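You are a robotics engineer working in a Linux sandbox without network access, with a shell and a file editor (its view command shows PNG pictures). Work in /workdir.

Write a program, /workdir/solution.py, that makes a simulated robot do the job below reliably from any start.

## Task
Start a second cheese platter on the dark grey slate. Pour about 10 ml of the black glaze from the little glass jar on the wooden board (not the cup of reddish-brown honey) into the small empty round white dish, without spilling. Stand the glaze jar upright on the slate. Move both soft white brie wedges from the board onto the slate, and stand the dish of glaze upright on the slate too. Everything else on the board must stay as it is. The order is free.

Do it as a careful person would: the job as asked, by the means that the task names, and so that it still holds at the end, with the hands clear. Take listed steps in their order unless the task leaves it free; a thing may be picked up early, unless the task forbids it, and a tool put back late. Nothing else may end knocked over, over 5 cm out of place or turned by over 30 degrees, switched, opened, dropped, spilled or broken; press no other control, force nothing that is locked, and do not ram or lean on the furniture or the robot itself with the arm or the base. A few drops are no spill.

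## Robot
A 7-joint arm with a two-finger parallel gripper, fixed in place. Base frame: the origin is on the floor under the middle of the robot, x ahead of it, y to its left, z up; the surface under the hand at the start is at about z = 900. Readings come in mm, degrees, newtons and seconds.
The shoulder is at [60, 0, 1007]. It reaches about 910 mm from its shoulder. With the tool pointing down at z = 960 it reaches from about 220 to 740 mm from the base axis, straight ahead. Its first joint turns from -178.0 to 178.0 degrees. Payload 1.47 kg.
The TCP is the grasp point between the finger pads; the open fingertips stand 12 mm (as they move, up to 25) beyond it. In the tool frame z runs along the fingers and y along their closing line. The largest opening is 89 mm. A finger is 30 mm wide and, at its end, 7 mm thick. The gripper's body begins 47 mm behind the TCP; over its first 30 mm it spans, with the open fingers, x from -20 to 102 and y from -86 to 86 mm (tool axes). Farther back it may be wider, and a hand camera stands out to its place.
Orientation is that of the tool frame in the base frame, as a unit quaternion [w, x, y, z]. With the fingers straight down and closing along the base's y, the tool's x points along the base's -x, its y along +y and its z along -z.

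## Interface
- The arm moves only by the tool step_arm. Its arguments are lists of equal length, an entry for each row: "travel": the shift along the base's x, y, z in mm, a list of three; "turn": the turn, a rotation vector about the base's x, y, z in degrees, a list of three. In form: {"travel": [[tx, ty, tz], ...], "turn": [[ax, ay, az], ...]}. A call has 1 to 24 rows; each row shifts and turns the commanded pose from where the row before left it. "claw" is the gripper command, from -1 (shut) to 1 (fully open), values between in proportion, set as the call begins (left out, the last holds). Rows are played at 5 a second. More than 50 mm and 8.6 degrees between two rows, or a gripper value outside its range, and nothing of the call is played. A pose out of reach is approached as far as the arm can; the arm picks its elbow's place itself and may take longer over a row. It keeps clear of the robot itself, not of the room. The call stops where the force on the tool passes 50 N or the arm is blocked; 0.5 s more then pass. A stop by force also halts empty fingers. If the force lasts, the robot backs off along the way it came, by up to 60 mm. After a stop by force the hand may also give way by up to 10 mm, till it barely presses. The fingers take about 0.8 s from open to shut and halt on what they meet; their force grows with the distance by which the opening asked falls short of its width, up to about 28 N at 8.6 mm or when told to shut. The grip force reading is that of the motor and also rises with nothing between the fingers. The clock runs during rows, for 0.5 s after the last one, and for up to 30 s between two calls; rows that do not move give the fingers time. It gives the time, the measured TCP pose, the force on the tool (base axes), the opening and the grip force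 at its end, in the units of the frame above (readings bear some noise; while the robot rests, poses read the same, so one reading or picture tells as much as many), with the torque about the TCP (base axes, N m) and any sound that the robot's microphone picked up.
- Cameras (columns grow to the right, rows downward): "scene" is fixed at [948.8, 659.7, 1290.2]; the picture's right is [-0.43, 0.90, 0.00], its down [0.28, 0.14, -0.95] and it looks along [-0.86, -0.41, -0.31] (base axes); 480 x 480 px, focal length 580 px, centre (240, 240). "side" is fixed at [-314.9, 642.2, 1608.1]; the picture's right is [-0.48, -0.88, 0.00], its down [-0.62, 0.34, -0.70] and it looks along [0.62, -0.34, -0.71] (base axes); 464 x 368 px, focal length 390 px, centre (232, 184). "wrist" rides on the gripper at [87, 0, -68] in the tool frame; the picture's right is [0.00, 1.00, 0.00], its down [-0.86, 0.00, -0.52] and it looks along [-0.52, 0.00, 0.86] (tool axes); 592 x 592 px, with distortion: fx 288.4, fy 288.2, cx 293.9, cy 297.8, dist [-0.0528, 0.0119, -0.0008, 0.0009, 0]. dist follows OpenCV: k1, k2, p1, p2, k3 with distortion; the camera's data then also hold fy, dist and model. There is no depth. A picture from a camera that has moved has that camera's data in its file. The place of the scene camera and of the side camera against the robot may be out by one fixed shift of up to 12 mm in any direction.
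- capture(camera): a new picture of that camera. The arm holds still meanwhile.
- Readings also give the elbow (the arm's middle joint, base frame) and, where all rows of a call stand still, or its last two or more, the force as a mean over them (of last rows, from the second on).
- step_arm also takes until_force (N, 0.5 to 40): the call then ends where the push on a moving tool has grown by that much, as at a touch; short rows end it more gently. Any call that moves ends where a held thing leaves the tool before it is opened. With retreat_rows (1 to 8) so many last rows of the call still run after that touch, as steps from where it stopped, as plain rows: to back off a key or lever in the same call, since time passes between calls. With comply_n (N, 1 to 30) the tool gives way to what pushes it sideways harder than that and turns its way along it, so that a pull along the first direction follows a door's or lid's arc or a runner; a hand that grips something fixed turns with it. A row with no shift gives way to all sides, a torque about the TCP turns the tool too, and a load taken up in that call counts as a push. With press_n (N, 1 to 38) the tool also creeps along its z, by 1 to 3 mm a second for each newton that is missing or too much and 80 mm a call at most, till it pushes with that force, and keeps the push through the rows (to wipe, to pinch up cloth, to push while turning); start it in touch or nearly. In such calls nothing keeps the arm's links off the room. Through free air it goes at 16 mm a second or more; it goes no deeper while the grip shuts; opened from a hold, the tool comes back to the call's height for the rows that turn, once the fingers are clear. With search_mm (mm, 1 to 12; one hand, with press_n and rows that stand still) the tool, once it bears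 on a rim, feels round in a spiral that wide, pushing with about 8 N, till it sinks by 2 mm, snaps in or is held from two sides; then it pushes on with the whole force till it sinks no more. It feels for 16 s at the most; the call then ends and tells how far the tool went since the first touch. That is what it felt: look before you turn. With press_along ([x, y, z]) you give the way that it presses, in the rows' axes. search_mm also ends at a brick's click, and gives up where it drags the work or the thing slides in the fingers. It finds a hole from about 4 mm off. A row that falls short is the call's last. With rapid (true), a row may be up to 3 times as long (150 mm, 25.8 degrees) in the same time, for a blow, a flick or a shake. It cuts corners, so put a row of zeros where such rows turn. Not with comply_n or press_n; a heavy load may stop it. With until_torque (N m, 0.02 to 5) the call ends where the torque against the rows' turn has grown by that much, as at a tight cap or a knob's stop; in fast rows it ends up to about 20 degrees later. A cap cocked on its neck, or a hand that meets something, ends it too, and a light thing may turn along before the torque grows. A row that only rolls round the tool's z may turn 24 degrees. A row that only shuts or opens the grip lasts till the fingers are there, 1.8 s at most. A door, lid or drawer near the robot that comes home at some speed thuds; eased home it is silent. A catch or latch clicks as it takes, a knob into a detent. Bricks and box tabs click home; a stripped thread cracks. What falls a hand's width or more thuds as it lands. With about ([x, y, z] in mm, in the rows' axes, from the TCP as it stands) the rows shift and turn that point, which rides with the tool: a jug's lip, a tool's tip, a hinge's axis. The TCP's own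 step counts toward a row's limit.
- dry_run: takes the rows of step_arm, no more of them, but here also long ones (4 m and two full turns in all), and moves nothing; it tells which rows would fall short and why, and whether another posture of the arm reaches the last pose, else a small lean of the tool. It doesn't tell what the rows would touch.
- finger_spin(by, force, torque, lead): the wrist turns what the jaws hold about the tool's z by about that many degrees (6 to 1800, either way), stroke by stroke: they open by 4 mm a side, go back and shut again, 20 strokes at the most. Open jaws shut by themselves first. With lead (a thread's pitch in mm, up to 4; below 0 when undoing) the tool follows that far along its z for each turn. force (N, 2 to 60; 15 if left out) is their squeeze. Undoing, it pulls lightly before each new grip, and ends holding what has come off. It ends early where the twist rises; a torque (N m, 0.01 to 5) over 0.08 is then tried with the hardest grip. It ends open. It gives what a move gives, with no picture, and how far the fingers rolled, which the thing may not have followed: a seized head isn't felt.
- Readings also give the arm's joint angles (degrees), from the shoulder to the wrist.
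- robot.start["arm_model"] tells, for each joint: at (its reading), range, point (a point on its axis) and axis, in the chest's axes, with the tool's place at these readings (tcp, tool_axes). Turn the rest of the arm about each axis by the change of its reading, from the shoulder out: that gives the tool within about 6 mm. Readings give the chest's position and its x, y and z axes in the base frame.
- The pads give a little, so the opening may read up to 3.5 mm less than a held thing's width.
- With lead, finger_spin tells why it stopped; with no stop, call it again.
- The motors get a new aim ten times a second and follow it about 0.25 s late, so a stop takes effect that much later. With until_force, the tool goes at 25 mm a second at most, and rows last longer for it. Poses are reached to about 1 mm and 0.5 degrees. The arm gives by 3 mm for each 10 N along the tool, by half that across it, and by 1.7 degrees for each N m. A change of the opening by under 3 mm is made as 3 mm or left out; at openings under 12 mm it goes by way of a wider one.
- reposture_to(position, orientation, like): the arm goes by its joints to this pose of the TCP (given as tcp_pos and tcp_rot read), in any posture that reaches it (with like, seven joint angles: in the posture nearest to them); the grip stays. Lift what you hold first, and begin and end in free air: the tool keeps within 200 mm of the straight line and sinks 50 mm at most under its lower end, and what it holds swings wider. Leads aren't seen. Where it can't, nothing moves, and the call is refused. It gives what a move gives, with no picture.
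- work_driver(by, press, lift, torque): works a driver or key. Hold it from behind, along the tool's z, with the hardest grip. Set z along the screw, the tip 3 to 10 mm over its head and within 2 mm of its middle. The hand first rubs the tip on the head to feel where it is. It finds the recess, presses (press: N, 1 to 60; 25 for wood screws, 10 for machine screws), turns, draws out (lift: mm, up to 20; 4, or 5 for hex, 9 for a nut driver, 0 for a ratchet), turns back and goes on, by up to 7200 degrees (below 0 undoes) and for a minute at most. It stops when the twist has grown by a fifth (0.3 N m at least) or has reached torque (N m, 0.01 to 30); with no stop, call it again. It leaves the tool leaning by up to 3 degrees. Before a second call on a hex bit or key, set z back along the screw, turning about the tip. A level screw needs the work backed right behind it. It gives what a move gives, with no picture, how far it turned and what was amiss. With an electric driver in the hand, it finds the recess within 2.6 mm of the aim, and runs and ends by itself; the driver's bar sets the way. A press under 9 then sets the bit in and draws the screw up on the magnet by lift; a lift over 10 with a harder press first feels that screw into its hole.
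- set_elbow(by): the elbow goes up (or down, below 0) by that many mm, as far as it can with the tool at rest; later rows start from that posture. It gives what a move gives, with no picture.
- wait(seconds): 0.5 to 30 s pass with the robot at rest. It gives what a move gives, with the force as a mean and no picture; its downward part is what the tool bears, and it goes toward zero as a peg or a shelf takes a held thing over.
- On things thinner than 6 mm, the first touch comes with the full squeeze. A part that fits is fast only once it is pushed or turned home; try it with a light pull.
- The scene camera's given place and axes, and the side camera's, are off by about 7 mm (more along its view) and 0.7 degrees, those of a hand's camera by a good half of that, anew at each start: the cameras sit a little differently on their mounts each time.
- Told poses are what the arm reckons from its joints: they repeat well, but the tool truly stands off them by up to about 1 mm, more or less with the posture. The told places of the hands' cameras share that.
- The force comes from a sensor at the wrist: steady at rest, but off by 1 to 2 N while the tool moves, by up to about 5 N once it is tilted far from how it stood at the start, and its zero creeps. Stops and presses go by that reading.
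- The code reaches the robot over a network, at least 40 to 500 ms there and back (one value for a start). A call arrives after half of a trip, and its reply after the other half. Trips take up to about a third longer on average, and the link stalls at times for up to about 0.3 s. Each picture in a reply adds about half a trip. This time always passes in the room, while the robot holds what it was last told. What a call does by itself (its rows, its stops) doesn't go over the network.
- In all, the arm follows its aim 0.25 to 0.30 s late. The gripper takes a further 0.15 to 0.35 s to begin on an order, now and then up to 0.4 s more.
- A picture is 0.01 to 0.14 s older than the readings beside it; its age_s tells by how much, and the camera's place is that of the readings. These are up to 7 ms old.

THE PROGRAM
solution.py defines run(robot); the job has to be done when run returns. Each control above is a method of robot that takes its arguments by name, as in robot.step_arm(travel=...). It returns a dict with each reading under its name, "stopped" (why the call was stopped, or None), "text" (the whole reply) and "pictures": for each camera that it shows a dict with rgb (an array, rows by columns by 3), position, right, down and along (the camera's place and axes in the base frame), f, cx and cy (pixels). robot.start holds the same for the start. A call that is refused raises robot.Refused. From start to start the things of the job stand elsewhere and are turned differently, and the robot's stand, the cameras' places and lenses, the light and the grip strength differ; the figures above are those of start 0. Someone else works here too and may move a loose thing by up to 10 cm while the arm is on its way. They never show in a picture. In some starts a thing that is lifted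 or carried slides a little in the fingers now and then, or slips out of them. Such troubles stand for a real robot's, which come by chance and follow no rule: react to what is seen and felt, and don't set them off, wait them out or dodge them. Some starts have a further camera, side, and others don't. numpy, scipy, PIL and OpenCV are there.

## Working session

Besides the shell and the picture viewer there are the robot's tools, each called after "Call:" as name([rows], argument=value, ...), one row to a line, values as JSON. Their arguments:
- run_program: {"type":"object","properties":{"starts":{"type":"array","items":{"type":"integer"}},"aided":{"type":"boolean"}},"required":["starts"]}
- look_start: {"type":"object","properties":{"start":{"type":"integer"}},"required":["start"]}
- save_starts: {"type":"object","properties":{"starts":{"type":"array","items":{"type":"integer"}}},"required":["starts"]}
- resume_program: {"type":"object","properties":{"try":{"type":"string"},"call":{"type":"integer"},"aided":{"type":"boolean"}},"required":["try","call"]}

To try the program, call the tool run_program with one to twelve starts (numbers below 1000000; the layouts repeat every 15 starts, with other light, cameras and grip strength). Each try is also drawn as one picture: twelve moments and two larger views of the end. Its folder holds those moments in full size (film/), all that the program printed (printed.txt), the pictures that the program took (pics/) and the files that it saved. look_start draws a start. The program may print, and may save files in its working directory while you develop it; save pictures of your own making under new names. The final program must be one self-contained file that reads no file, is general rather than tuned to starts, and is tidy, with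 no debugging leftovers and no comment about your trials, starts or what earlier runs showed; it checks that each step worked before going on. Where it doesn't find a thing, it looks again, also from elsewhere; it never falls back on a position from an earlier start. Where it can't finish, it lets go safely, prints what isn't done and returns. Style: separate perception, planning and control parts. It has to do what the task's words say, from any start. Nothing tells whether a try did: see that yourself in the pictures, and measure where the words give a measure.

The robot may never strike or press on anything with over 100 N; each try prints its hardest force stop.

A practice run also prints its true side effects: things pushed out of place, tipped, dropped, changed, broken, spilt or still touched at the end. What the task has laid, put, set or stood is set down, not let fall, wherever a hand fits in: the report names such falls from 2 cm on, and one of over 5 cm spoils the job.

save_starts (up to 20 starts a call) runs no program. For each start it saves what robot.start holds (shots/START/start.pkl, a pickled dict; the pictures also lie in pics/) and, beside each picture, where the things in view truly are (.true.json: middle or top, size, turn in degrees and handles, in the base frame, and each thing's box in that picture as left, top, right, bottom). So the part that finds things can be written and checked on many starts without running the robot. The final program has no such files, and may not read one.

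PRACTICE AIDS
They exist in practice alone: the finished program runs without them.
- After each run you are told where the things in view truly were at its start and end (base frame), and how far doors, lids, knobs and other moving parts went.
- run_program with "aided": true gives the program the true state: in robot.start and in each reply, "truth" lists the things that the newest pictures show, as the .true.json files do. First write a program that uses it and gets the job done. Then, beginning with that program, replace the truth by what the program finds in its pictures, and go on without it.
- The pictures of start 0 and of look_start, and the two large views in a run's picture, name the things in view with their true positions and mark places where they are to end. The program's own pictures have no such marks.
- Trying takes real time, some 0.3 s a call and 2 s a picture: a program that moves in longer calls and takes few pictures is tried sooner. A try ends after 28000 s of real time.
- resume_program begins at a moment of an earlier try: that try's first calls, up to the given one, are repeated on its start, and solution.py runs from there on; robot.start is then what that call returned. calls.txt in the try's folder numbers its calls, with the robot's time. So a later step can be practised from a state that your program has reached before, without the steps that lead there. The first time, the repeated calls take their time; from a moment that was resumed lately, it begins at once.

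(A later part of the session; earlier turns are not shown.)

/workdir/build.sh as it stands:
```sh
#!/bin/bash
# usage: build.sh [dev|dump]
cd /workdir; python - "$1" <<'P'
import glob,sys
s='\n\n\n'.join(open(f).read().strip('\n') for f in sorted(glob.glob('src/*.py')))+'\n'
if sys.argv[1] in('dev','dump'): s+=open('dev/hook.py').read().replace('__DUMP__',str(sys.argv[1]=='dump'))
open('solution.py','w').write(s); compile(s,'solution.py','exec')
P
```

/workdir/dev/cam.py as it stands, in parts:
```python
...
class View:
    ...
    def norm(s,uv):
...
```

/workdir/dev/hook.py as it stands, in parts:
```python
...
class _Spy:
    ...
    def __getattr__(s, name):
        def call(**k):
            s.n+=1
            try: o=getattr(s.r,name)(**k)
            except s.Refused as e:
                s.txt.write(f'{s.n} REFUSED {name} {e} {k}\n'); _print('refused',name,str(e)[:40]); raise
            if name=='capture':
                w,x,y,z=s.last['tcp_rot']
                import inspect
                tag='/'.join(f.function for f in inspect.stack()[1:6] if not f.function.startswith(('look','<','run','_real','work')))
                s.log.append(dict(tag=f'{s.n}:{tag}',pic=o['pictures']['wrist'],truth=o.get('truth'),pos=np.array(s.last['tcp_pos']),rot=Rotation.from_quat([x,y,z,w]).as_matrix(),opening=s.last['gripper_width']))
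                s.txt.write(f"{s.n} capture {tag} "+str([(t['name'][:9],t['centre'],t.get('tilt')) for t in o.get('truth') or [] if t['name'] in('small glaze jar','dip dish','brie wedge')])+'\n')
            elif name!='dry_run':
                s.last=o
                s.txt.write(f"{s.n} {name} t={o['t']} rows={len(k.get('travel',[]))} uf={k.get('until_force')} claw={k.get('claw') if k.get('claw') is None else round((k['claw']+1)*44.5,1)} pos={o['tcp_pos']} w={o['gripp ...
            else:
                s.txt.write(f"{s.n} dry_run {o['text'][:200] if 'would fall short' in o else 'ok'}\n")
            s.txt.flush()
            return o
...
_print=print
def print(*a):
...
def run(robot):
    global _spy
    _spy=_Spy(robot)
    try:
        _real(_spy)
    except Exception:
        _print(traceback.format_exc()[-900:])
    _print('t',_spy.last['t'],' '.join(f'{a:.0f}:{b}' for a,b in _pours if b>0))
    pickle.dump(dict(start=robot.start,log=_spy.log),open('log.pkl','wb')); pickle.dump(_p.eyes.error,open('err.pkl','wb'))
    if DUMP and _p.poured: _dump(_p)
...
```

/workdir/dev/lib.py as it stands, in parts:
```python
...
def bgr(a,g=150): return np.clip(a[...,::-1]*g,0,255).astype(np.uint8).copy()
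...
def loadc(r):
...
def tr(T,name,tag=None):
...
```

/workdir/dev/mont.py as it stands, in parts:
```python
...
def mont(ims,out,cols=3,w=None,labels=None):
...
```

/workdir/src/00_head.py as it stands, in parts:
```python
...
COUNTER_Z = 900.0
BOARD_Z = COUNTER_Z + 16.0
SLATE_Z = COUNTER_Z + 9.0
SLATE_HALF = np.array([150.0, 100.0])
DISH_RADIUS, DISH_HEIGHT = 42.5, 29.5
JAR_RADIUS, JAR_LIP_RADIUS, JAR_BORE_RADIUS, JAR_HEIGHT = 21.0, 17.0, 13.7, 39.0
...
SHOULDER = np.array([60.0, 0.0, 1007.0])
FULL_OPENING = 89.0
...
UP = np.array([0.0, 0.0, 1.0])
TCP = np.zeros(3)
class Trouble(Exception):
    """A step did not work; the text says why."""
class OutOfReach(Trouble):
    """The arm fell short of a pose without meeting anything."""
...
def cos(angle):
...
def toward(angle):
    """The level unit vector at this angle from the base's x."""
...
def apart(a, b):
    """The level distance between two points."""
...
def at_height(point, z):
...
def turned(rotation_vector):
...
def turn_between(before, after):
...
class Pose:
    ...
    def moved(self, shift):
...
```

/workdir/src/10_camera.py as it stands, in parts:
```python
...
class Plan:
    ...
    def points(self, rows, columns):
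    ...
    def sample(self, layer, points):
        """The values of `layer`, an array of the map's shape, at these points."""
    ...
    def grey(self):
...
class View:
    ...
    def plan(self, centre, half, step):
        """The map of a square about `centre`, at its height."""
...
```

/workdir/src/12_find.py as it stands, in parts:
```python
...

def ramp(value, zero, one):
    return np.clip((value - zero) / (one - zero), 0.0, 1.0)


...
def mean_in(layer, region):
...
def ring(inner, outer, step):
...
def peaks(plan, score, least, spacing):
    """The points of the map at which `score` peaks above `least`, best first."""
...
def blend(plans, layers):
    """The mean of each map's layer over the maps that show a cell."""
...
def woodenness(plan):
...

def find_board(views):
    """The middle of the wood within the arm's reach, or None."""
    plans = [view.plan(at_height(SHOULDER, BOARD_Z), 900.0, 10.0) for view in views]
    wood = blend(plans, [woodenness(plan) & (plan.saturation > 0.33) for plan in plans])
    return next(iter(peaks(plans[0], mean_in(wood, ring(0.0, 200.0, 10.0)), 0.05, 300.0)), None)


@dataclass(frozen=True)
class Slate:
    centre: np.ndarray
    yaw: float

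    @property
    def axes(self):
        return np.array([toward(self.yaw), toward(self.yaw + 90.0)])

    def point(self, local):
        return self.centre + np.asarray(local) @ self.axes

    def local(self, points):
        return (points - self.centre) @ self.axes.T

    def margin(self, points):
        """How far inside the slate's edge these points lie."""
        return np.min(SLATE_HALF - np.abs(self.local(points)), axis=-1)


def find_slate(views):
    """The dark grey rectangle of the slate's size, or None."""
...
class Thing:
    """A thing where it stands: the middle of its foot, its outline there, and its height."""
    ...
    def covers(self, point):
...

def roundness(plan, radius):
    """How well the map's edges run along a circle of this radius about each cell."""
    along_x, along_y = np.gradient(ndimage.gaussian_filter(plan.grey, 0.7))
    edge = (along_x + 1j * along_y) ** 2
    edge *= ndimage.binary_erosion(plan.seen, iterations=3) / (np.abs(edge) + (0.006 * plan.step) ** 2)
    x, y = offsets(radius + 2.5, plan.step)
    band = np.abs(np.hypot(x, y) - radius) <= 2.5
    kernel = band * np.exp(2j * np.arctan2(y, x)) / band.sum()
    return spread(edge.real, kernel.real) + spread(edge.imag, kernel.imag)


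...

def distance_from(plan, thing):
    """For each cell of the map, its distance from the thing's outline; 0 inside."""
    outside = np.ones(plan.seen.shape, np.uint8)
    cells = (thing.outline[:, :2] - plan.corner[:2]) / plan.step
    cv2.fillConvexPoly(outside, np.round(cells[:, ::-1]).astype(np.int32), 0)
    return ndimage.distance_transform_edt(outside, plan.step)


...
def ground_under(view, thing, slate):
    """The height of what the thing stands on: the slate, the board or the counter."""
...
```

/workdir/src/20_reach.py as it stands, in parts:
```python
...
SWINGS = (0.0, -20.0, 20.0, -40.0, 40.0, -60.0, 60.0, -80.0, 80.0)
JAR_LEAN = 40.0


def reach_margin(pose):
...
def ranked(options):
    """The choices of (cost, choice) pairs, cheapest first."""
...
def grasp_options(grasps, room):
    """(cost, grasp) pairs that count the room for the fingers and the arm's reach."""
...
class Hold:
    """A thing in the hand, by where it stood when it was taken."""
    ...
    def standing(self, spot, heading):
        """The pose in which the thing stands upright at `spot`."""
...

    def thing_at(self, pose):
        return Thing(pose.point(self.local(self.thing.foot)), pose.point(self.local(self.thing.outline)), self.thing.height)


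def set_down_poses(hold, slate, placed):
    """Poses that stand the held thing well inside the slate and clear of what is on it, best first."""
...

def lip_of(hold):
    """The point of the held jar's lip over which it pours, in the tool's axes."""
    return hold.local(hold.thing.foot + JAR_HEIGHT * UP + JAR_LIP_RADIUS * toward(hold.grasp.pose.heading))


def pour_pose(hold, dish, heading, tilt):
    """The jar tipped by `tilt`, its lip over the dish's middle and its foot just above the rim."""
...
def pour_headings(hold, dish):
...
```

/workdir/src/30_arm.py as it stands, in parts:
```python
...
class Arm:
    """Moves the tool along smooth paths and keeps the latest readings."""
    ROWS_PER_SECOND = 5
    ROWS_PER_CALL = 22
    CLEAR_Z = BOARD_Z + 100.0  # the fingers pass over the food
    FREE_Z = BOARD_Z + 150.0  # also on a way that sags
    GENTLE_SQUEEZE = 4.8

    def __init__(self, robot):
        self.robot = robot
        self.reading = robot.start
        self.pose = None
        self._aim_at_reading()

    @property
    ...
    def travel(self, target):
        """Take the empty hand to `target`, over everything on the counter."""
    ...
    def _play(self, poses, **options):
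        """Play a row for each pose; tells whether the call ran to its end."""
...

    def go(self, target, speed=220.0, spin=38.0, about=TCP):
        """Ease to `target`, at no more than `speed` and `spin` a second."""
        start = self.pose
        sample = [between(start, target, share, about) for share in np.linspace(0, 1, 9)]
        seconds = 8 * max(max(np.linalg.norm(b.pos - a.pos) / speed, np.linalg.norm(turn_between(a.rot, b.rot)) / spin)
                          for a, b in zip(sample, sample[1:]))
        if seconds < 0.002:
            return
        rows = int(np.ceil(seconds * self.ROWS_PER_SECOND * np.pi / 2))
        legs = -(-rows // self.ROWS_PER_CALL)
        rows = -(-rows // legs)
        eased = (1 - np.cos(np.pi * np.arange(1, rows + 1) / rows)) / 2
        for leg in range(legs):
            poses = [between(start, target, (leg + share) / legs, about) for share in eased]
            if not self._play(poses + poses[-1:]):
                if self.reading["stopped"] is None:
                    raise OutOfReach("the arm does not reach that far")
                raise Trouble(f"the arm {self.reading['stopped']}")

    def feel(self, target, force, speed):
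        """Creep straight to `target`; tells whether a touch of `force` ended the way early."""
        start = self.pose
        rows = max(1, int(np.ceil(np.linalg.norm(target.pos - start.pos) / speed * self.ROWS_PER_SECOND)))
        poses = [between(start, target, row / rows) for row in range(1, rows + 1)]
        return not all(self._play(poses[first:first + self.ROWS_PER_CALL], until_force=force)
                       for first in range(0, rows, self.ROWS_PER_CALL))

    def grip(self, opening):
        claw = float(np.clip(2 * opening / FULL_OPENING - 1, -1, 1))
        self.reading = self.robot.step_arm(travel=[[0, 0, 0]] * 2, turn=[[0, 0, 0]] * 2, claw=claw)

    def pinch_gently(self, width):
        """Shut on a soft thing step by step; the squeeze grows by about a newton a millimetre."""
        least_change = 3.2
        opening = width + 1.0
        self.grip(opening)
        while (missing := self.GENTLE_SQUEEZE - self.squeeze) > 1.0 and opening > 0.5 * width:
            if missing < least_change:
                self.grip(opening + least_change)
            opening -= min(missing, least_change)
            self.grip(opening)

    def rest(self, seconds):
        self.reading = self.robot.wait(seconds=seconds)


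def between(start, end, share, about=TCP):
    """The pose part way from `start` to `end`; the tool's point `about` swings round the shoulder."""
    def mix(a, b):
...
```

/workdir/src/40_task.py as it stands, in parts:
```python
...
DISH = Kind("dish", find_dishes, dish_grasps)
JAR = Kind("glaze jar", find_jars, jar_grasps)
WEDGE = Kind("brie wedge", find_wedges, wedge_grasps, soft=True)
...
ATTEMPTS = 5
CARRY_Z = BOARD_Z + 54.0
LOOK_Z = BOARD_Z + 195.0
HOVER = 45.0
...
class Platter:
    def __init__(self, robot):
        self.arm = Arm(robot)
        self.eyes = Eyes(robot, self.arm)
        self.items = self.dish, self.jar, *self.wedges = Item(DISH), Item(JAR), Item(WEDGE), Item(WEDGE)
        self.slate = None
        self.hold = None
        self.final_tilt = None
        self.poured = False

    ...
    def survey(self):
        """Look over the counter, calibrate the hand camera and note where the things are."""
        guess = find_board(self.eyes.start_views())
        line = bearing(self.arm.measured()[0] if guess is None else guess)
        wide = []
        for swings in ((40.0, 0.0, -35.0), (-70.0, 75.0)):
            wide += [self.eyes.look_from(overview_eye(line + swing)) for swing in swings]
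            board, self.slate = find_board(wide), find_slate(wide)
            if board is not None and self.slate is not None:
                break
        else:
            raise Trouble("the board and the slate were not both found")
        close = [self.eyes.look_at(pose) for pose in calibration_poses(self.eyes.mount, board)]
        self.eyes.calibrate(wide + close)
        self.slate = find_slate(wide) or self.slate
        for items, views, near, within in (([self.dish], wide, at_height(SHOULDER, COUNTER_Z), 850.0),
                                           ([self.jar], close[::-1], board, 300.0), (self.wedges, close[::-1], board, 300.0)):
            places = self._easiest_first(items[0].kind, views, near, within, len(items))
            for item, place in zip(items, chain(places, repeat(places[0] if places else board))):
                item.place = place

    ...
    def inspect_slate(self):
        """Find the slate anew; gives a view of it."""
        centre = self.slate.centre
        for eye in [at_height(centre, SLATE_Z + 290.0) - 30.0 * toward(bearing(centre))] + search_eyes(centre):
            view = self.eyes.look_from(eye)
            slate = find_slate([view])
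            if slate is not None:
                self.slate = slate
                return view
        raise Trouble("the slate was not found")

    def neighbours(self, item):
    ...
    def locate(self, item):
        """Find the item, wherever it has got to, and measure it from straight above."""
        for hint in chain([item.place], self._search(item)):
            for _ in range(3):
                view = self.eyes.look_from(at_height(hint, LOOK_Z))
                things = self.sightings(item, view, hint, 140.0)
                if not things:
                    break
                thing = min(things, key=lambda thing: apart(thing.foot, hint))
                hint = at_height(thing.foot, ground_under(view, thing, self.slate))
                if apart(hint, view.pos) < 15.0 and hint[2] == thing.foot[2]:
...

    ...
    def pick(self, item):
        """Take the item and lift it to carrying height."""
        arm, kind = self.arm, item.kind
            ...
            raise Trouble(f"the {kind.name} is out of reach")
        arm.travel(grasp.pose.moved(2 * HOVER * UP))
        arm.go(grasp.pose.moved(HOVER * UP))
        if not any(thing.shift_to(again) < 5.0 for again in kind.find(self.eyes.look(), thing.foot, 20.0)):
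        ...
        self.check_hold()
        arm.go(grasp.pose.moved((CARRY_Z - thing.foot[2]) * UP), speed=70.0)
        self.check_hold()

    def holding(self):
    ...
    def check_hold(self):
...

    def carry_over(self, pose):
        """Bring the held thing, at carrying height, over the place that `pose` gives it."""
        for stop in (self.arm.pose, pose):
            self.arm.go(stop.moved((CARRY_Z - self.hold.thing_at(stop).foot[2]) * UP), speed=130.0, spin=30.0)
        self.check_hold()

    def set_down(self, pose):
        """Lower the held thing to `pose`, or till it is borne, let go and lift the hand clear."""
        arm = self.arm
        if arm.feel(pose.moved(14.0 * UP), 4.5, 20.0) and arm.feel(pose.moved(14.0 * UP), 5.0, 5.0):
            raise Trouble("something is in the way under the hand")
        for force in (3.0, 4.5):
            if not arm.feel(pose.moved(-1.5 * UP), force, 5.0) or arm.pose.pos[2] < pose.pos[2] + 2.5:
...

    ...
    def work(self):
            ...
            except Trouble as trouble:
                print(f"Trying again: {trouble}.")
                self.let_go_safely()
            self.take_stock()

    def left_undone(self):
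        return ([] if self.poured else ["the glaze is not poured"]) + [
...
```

```bash
cd /workdir/dev && cat > t16.py <<'E'
from lib import *
ims=[];lab=[]
for r in sorted(glob.glob('../runs/018_*')):
    d,V,T=loadc(r); S=[v for k,v in V.items() if 'survey' in k]; wide=S[:3]
    b=find_board(wide)
    plans=[v.plan(b,420.,3.) for v in wide]
    wood=blend(plans,[woodenness(p)&(p.saturation>0.33) for p in plans])>0.5
    m=ndimage.binary_opening(wood,iterations=2); l,n=ndimage.label(ndimage.binary_closing(m,iterations=6)); big=l==1+np.bincount(l.ravel())[1:].argmax()
    rect=cv2.minAreaRect(np.argwhere(big).astype(np.float32)); box=cv2.boxPoints(rect)
    rgb=np.stack([blend(plans,[p.rgb[...,i] for p in plans]) for i in range(3)],-1); im=bgr(rgb,200)
    cv2.polylines(im,[box[:,::-1].round().astype(np.int32)],True,(0,255,0),1); ims.append(im)
    c=plans[0].points(*np.array(rect[0])); t=tr(T,'cheese board'); print(r[-2:],c.round(),np.round(np.array(rect[1])*3),round(rect[2],1),t and (t[0]['centre'],t[0]['size']))
mont(ims,'../tmp/a.png',6,260)
E
python t16.py
```

```text
43 [750. -23. 916.] [444. 279.] 90.0 ([755.0, -24.0, 908.0], [451.0, 282.0, 16.0])
46 [529. 567. 916.] [229. 448.] 45.0 ([551.0, 588.0, 908.0], [451.0, 282.0, 16.0])
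47 [467. 576. 916.] [257. 443.] 45.0 ([480.0, 588.0, 908.0], [451.0, 282.0, 16.0])
49 [486. 523. 916.] [214. 446.] 43.6 ([515.0, 553.0, 908.0], [451.0, 282.0, 16.0])
50 [511. 549. 916.] [279. 443.] 46.0 ([515.0, 553.0, 908.0], [451.0, 282.0, 16.0])
51 [508. 546. 916.] [267. 443.] 45.0 ([515.0, 553.0, 908.0], [451.0, 282.0, 16.0])
52 [524. 560. 916.] [214. 443.] 45.0 ([551.0, 588.0, 908.0], [451.0, 282.0, 16.0])
53 [702.  26. 916.] [441. 276.] 90.0 ([705.0, 26.0, 908.0], [451.0, 282.0, 16.0])
54 [511. 549. 916.] [280. 441.] 45.0 ([515.0, 553.0, 908.0], [451.0, 282.0, 16.0])
55 [486. 594. 916.] [206. 445.] 45.0 ([515.0, 624.0, 908.0], [451.0, 282.0, 16.0])
57 [529. 568. 916.] [229. 445.] 45.0 ([551.0, 588.0, 908.0], [451.0, 282.0, 16.0])
59 [507. 546. 916.] [265. 445.] 45.0 ([515.0, 553.0, 908.0], [451.0, 282.0, 16.0])
```

View /workdir/tmp/a.png

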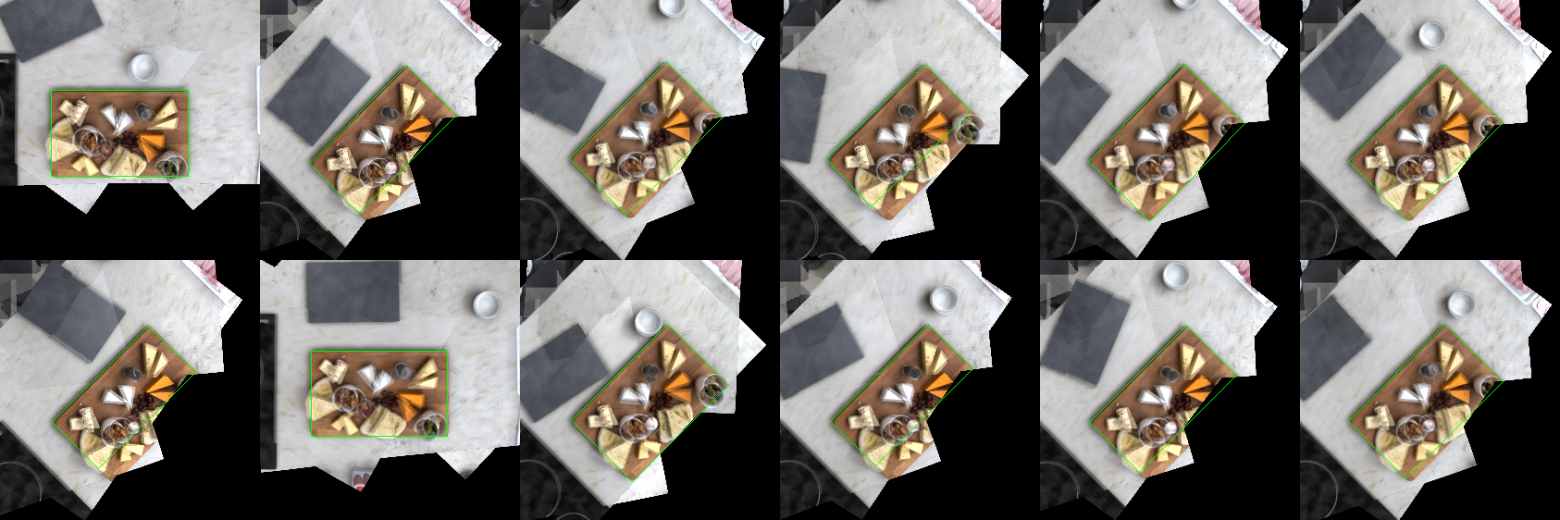

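```bash
cd /workdir && python - <<'E'
import re
def sub(f,a,b):
    s=open(f).read(); assert s.count(a)==1,(f,a,s.count(a)); open(f,'w').write(s.replace(a,b))
def between(f,a,b,new):
    s=open(f).read(); i=s.index(a); j=s.index(b,i) if b else len(s); open(f,'w').write(s[:i]+new+s[j:])
f='src/00_head.py'
sub(f,'SLATE_Z = COUNTER_Z + 9.0\n','SLATE_Z = COUNTER_Z + 9.0\nFOOD_TOP_Z = BOARD_Z + 50.0\n')
f='src/12_find.py'
between(f,'def find_board(views)','@dataclass(frozen=True)\nclass Slate','''def wood_map(views, centre, half, step):
    plans = [view.plan(centre, half, step) for view in views]
    return plans[0], blend(plans, [woodenness(plan) & (plan.saturation > 0.33) for plan in plans])


def find_board(views):
    """The middle of the wood within the arm's reach, or None."""
    plan, wood = wood_map(views, at_height(SHOULDER, BOARD_Z), 900.0, 10.0)
    return next(iter(peaks(plan, mean_in(wood, ring(0.0, 200.0, 10.0)), 0.05, 300.0)), None)


def outline_board(views, middle):
    """The rectangle round the wood about `middle`."""
    plan, wood = wood_map(views, middle, 420.0, 3.0)
    parts, _ = ndimage.label(ndimage.binary_closing(ndimage.binary_opening(wood > 0.5, iterations=2), iterations=6))
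    cells = np.argwhere(parts == 1 + np.bincount(parts.ravel(), minlength=2)[1:].argmax())
    corners = plan.points(*cv2.boxPoints(cv2.minAreaRect(cells.astype(np.float32))).T)
    return Thing(at_height(middle, COUNTER_Z), corners, BOARD_Z - COUNTER_Z)


''')
s=open(f).read()
i=s.index('@dataclass(frozen=True)\nclass Thing'); j=s.index('def roundness(')
thing=s[i:j]; s=s[:i]+s[j:]
s=s.replace('def ramp(value',thing+'def ramp(value',1); open(f,'w').write(s)
sub(f,'''    def local(self, points):
        return (points - self.centre) @ self.axes.T
''','''    @property
    def corners(self):
        return self.point(SLATE_HALF * [(1, 1), (1, -1), (-1, -1), (-1, 1)])

    def local(self, points):
        return (points - self.centre) @ self.axes.T
''')
between(f,'def distance_from(plan',None,'''# ------------------------------------------------------------------ perception: surroundings

def distance_from(plan, points):
    """For each cell of the map, its distance from the hull of these points; 0 inside."""
    outside = np.ones(plan.seen.shape, np.uint8)
    cells = np.round((points[:, 1::-1] - plan.corner[1::-1]) / plan.step).astype(np.int32)
    cv2.fillConvexPoly(outside, cv2.convexHull(cells), 0)
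    return ndimage.distance_transform_edt(outside, plan.step) if not outside.all() else np.full(outside.shape, np.inf)


def bare_counter(plan):
    return (plan.saturation < 0.22) & (plan.grey > 0.45)


def bare_board(plan):
    """Wood of the board's own hue, which nuts and yellow cheese are not."""
    wood = woodenness(plan) & plan.seen
    if not wood.any():
        return wood
    red, green, blue = np.moveaxis(ndimage.gaussian_filter(plan.rgb, (1 / plan.step, 1 / plan.step, 0)), -1, 0)
    hue = (green - blue) / (np.abs(red - blue) + 0.02)
    return wood & (np.abs(hue - np.median(hue[wood])) < 0.15) & (plan.grey > 0.4 * np.median(plan.grey[wood]))


def ground_at(point, board, slate):
    return SLATE_Z if slate.margin(point) > 0 else BOARD_Z if board.covers(point) else COUNTER_Z


def room_around(view, thing):
    """A function that tells how far points lie from the thing's neighbours, seen from above it."""
    plan = view.plan(thing.foot + 10.0 * UP, 110.0, 1.0)
    if thing.foot[2] == BOARD_Z:
        free = bare_board(plan)
    else:
        free = bare_counter(plan) if thing.foot[2] == COUNTER_Z else plan.grey < 0.7
    taken = ndimage.binary_opening(plan.seen & ~free & (distance_from(plan, thing.outline) > 5.0), iterations=2)
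    taken[0, 0] = True
    room = ndimage.distance_transform_edt(~taken) - ndimage.distance_transform_edt(taken)
    return lambda points: plan.sample(room, points)


def terrain(views, board, slate, placed, lifted):
    """A function that gives the height of what lies under points between the lifted thing and the
    slate. Later views count over earlier ones; ground that is not seen to be bare counts as high."""
    middle, half, step = (lifted.foot + slate.centre) / 2, apart(lifted.foot, slate.centre) / 2 + 300.0, 2.5
    plans = [[view.plan(at_height(middle, z), half, step) for z in (COUNTER_Z, BOARD_Z)] for view in views]
    plan = plans[0][0]
    from_board, from_slate = distance_from(plan, board.outline), distance_from(plan, slate.corners)
    edges = (from_board < 18.0) & (from_board > 0.0) | (from_slate < 14.0)
    taken = np.ones(plan.seen.shape, bool)
    for view, (low, high) in zip(views, plans):
        steep = np.linalg.norm((plan.grid - view.pos)[..., :2], axis=2) < 1.2 * (view.pos[2] - COUNTER_Z)
        bare = np.where(from_board == 0.0, bare_board(high), bare_counter(low)) | edges
        taken = np.where(low.seen & high.seen & steep, ~bare, taken)
    taken &= distance_from(plan, lifted.outline) > 3.0 + 0.2 * lifted.height
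    off_counter = distance_from(plan, np.vstack([board.outline, slate.corners, lifted.outline])) > 40.0
    height = np.select([ndimage.binary_opening(taken, iterations=2) | off_counter, from_board < 8.0, from_slate < 4.0],
                       [FOOD_TOP_Z, BOARD_Z, SLATE_Z], COUNTER_Z)
    for thing in placed:
        height[distance_from(plan, thing.outline) < 2.0] = thing.foot[2] + thing.height
    height = ndimage.maximum_filter(height, size=3)
    return lambda points: FOOD_TOP_Z + plan.sample(height - FOOD_TOP_Z, points)
''')

f='src/20_reach.py'
sub(f,'''    def thing_at(self, pose):''','''    @property
    def underside(self):
        """Points under the thing, the shut fingers and the gripper's body, in the tool's axes."""
        foot, outline = self.thing.foot, self.thing.outline
        rim = outline[np.linspace(0, len(outline), 40, endpoint=False).astype(int)]
        links = [(x, side * (self.grasp.width / 2 + 30.0), -18.0) for x in (-20.0, 0.0, 20.0) for side in (-1, 1)]
        body = [(x, y, -47.0) for x in (-20.0, 20.0, 60.0, 102.0) for y in np.linspace(-86.0, 86.0, 7)]
        return np.vstack([self.local(np.vstack([rim, (rim[::4] + foot) / 2])),
                          replace(self.grasp, opening=self.grasp.width).fingers, links, body])

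    def thing_at(self, pose):''')
sub(f,'''def lip_of(hold):''','''def low_route(hold, start, end, heights):
    """The way from over `start` to over `end` on which the held thing stays lowest, so that it
    has least far to fall: a curve round what stands high, a little above all that it crosses."""
    a, b = hold.thing_at(start).foot, hold.thing_at(end).foot
    share = np.linspace(0.0, 1.0, 81)
    turn = (end.heading - start.heading) * (3 * share ** 2 - 2 * share ** 3)
    underside = hold.standing(np.zeros(3), start.heading).point(hold.underside)
    underside = underside @ turned(np.outer(turn, UP)).transpose(0, 2, 1)
    bezier = np.column_stack([(1 - share) ** 3, 3 * share * (1 - share) ** 2, 3 * share ** 2 * (1 - share), share ** 3])
    handle = min(200.0, 0.7 * apart(a, b))
    handles = [np.zeros(3)] + [handle * toward(angle) for angle in range(0, 360, 30)]
    options = []
    for out, back in product(handles, handles):
        line = bezier @ [a, a + out, b + back, b]
        length = np.cumsum(np.linalg.norm(np.diff(line[:, :2], axis=0, prepend=line[:1, :2]), axis=1))
        least = (heights(line[:, None] + underside) - underside[..., 2]).max(axis=1) + CARRY_CLEARANCE
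        ramps = least - np.maximum(np.abs(length[:, None] - length) - 6.0, 0.0)
        line[:, 2] = ramps.max(axis=1)
        reach = np.linalg.norm((line - SHOULDER)[:, :2], axis=1)
        awkward = max(0.0, min(300.0, reach[0], reach[-1]) - reach.min(), reach.max() - max(650.0, reach[0], reach[-1]))
        options.append((np.sum((line[1:, 2] - COUNTER_Z) * np.diff(length)) + 100.0 * awkward, line))
    return [hold.standing(spot, start.heading + swing) for spot, swing in zip(ranked(options)[0], turn)]


def lip_of(hold):''')
sub(f,'JAR_LEAN = 40.0\n','JAR_LEAN = 40.0\nCARRY_CLEARANCE = 13.0\n')

f='src/30_arm.py'
between(f,'    def go(self, target','    def feel(self','''    def go(self, target, speed=220.0, spin=38.0, about=TCP):
        self.follow([between(self.pose, target, share, about) for share in np.linspace(0, 1, 17)[1:]], speed, spin)

    def follow(self, path, speed, spin):
        """Ease along the poses of `path`, at no more than `speed` and `spin` a second."""
        path = [self.pose] + path
        times = np.cumsum([0.0] + [max(np.linalg.norm(b.pos - a.pos) / speed, np.linalg.norm(turn_between(a.rot, b.rot)) / spin)
                                   for a, b in zip(path, path[1:])])
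        if times[-1] < 0.002:
            return
        rows = int(np.ceil(times[-1] * self.ROWS_PER_SECOND * np.pi / 2))
        legs = -(-rows // self.ROWS_PER_CALL)
        rows = -(-rows // legs)
        eased = (1 - np.cos(np.pi * np.arange(1, rows + 1) / rows)) / 2
        for leg in range(legs):
            marks = np.interp((leg + eased) / legs * times[-1], times, np.arange(len(path)))
            poses = [between(path[int(mark)], path[int(np.ceil(mark))], mark % 1) for mark in marks]
            if not self._play(poses + poses[-1:]):
                if self.reading["stopped"] is None:
                    raise OutOfReach("the arm does not reach that far")
                raise Trouble(f"the arm {self.reading['stopped']}")

''')
between(f,'    def grip(self','    def rest(self','''    def grip(self, opening):
        """Set the opening, and give the fingers time to settle."""
        claw = float(np.clip(2 * opening / FULL_OPENING - 1, -1, 1))
        self.reading = self.robot.step_arm(travel=[[0, 0, 0]] * 2, turn=[[0, 0, 0]] * 2, claw=claw)
        self.rest(0.6)

    def pinch_gently(self, width):
        """Shut on a soft thing step by step, till the squeeze holds it but leaves no dent."""
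        least_change, newtons_per_mm = 3.2, 1.2
        opening = width + 1.0
        self.grip(opening)
        for _ in range(8):
            missing = self.GENTLE_SQUEEZE - self.squeeze
            if abs(missing) < 1.0:
                break
            opening -= min(missing / newtons_per_mm, least_change)
            if missing / newtons_per_mm < least_change:
                self.grip(opening + 2 * least_change)
            self.grip(opening)

''')
sub(f,'GENTLE_SQUEEZE = 4.8','GENTLE_SQUEEZE = 4.7')

f='src/40_task.py'
sub(f,'CARRY_Z = BOARD_Z + 54.0\n','')
sub(f,'''        self.slate = None
        self.hold = None
''','''        self.board = self.slate = None
        self.views = []  # the overviews, and last the newest view of the slate
        self.hold = self.heights = None
''')
sub(f,'''        self.slate = find_slate(wide) or self.slate
''','''        self.board, self.slate, self.views = outline_board(wide, board), find_slate(wide) or self.slate, wide + wide[-1:]
''')
sub(f,'''                self.slate = slate
                return view''','''                self.slate, self.views[-1] = slate, view
                return view''')
sub(f,'ground_under(view, thing, self.slate)','ground_at(thing.foot, self.board, self.slate)')
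sub(f,'''"""Take the item and lift it to carrying height."""''','''"""Take the item and lift it off the ground."""''')
sub(f,'''        arm.travel(grasp.pose.moved(2 * HOVER * UP))
''','''        self.heights = terrain(self.views + [view], self.board, self.slate, self.neighbours(item), thing)
        arm.travel(grasp.pose.moved(2 * HOVER * UP))
''')
sub(f,'arm.go(grasp.pose.moved((CARRY_Z - thing.foot[2]) * UP), speed=70.0)','arm.go(grasp.pose.moved(CARRY_CLEARANCE * UP), speed=25.0)')
between(f,'    def carry_over(self','    def set_down(self','''    def carry_over(self, pose):
        """Bring the held thing, slowly and low, over the place that `pose` gives it."""
        self.arm.follow(low_route(self.hold, self.arm.pose, pose, self.heights), speed=60.0, spin=20.0)
        self.check_hold()

''')
sub(f,'''        if arm.feel(pose.moved(14.0 * UP), 4.5, 20.0) and arm.feel(pose.moved(14.0 * UP), 5.0, 5.0):
            raise Trouble("something is in the way under the hand")
''','''        near = pose.moved(CARRY_CLEARANCE * UP)
        if arm.pose.pos[2] > near.pos[2] + 1.0 and arm.feel(near, 4.5, 20.0) and arm.feel(near, 5.0, 5.0):
            raise Trouble("something is in the way under the hand")
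''')
sub(f,'''                print(f"Trying again: {trouble}.")
''','''                print(f"Trying again: {trouble}.")
                if self.hold is not None and not self.holding():
                    foot = self.hold.thing_at(self.arm.pose).foot
                    item.place = at_height(foot, ground_at(foot, self.board, self.slate))
''')
E
cat > dev/route.py <<'E'
from lib import *
def demo(r):
    d,V,T=loadc(r); K=list(V); wide=[V[k] for k in K[:3]]
    board=outline_board(wide,find_board(wide)); slate=find_slate(wide); views=wide+wide[-1:]; placed=[]; ims=[]; lab=[]
    for i,k in enumerate(K):
        if 'inspect' in k: views[-1]=V[k]
        if 'locate/pick' in k and 'dump' not in k and i+1<len(K) and 'pick/bring' in K[i+1] and len(placed)<4:
            v=V[k]; kind=(DISH,JAR,WEDGE,WEDGE)[len(placed)]
            th=kind.find(v,at_height(v.pos,ground_at(v.pos,board,slate)),20)
            if not th: continue
            th=th[0]; g=ranked(grasp_options(kind.grasps(th),room_around(v,th)))[0]; h=Hold(th,g)
            t0=time.time(); H=terrain(views+[v],board,slate,placed,th); t1=time.time()
            end=set_down_poses(h,slate,placed)[0]; t2=time.time()
            legs=[(g.pose,end)]
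            if kind is JAR: p=pour_pose(h,placed[0],pour_headings(h,placed[0])[0],0); legs=[(g.pose,p),(p,end)]
            plan=v.plan(at_height((th.foot+slate.centre)/2,900),340,2.); im=cv2.applyColorMap((ramp(H(plan.grid),895,975)*255).astype(np.uint8),cv2.COLORMAP_BONE)
            px=lambda p: tuple(int(x) for x in ((p-plan.corner)[1::-1]/2).round()); hi=0;L=0
            for a,b in legs:
                R=low_route(h,a,b,H); F=np.array([h.thing_at(p).foot for p in R])
                for p in R[::16]: cv2.polylines(im,[np.array([px(q) for q in h.thing_at(p).outline])],True,(255,160,0),1)
                for f in F: cv2.circle(im,px(f),2,(0,255,0) if f[2]<931 else (0,255,255) if f[2]<955 else (0,0,255),-1)
                ds=np.linalg.norm(np.diff(F[:,:2],axis=0),axis=1); hi+=ds[F[1:,2]>931].sum(); L+=ds.sum()
            ims.append(im); lab.append(f"{r[-2:]} {hi:.0f}/{L:.0f} t{t1-t0:.1f} {t2-t1:.1f} {time.time()-t2:.1f}"); placed.append(h.thing_at(end))
    return ims,lab
I,L=[],[]
for r in sys.argv[1:]:
    i,l=demo(r); I+=i; L+=l
mont(I,'/workdir/tmp/a.png',4,341,L)
E
cd dev; python route.py ../runs/018_start{46,54,53}
```

```text
(no output)
```

View /workdir/tmp/a.png

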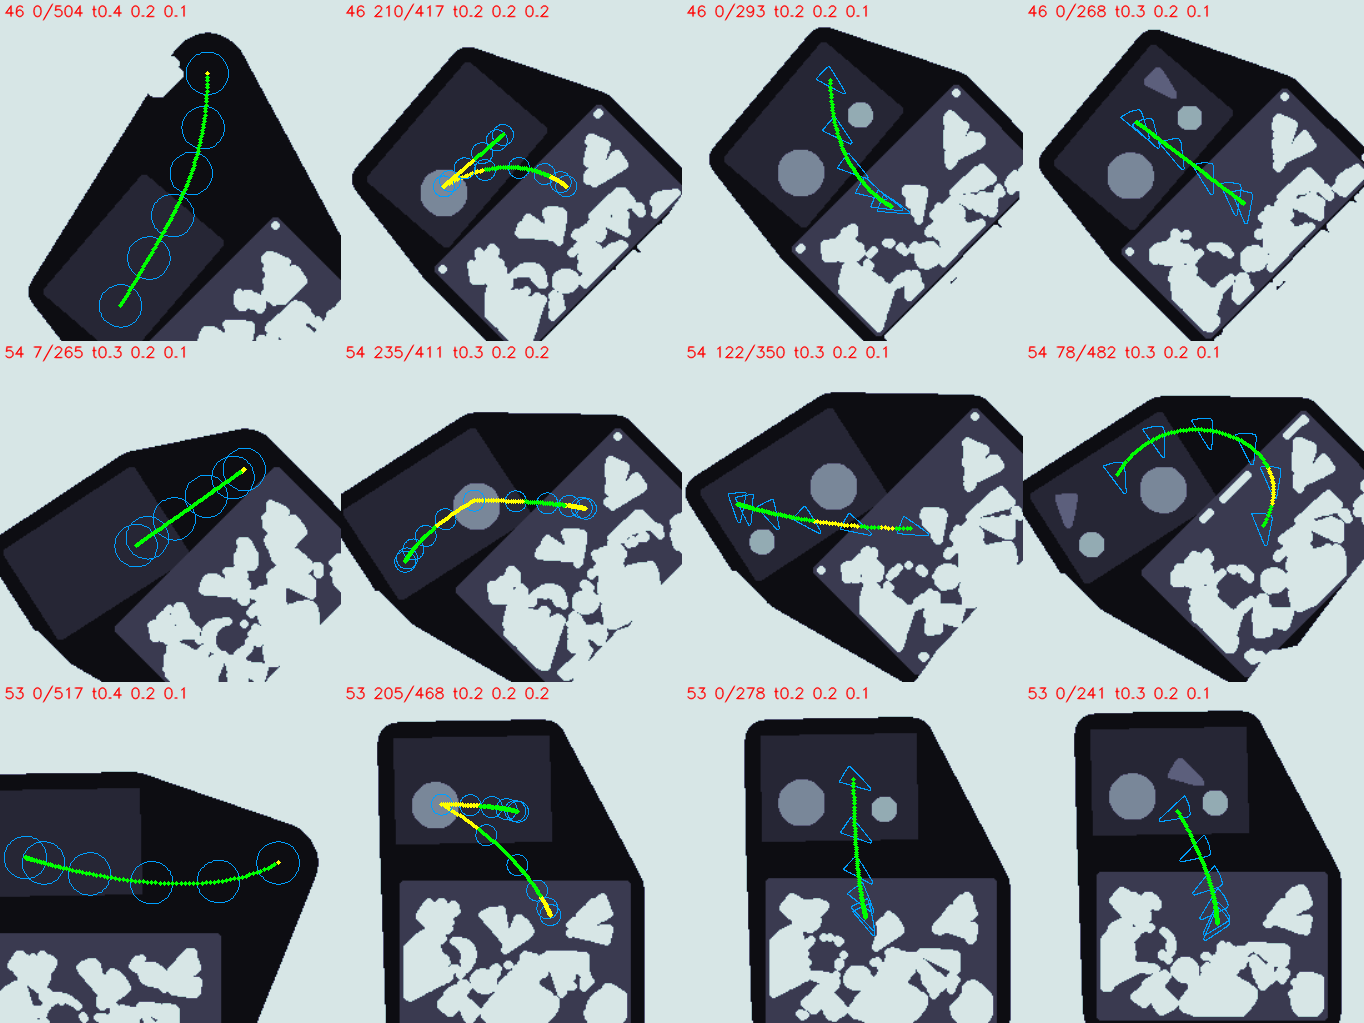

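```bash
cd /workdir && python - <<'E'
def sub(f,a,b):
    s=open(f).read(); assert s.count(a)==1,(f,a,s.count(a)); open(f,'w').write(s.replace(a,b))
f='src/12_find.py'
sub(f,'''    edges = (from_board < 18.0) & (from_board > 0.0) | (from_slate < 14.0)
''','''    mid_board = ndimage.distance_transform_edt(from_board == 0.0, step) > 12.0
    edges = (from_board < 18.0) & ~mid_board | (from_slate < 14.0)
''')
sub(f,'np.where(from_board == 0.0, bare_board(high), bare_counter(low))','np.where(mid_board, bare_board(high), bare_counter(low))')
f='dev/hook.py'
sub(f,"; _print('refused',name,str(e)[:40]); raise","; raise")
sub(f,"' '.join(f'{a:.0f}:{b}' for a,b in _pours if b>0)","' '.join(f'{a:.0f}:{b}' for a,b in _pours if b>14)")
E
cd dev; python route.py ../runs/018_start{54,55,59}; cd ..; ./build.sh dev
```

```text
(no output)
```

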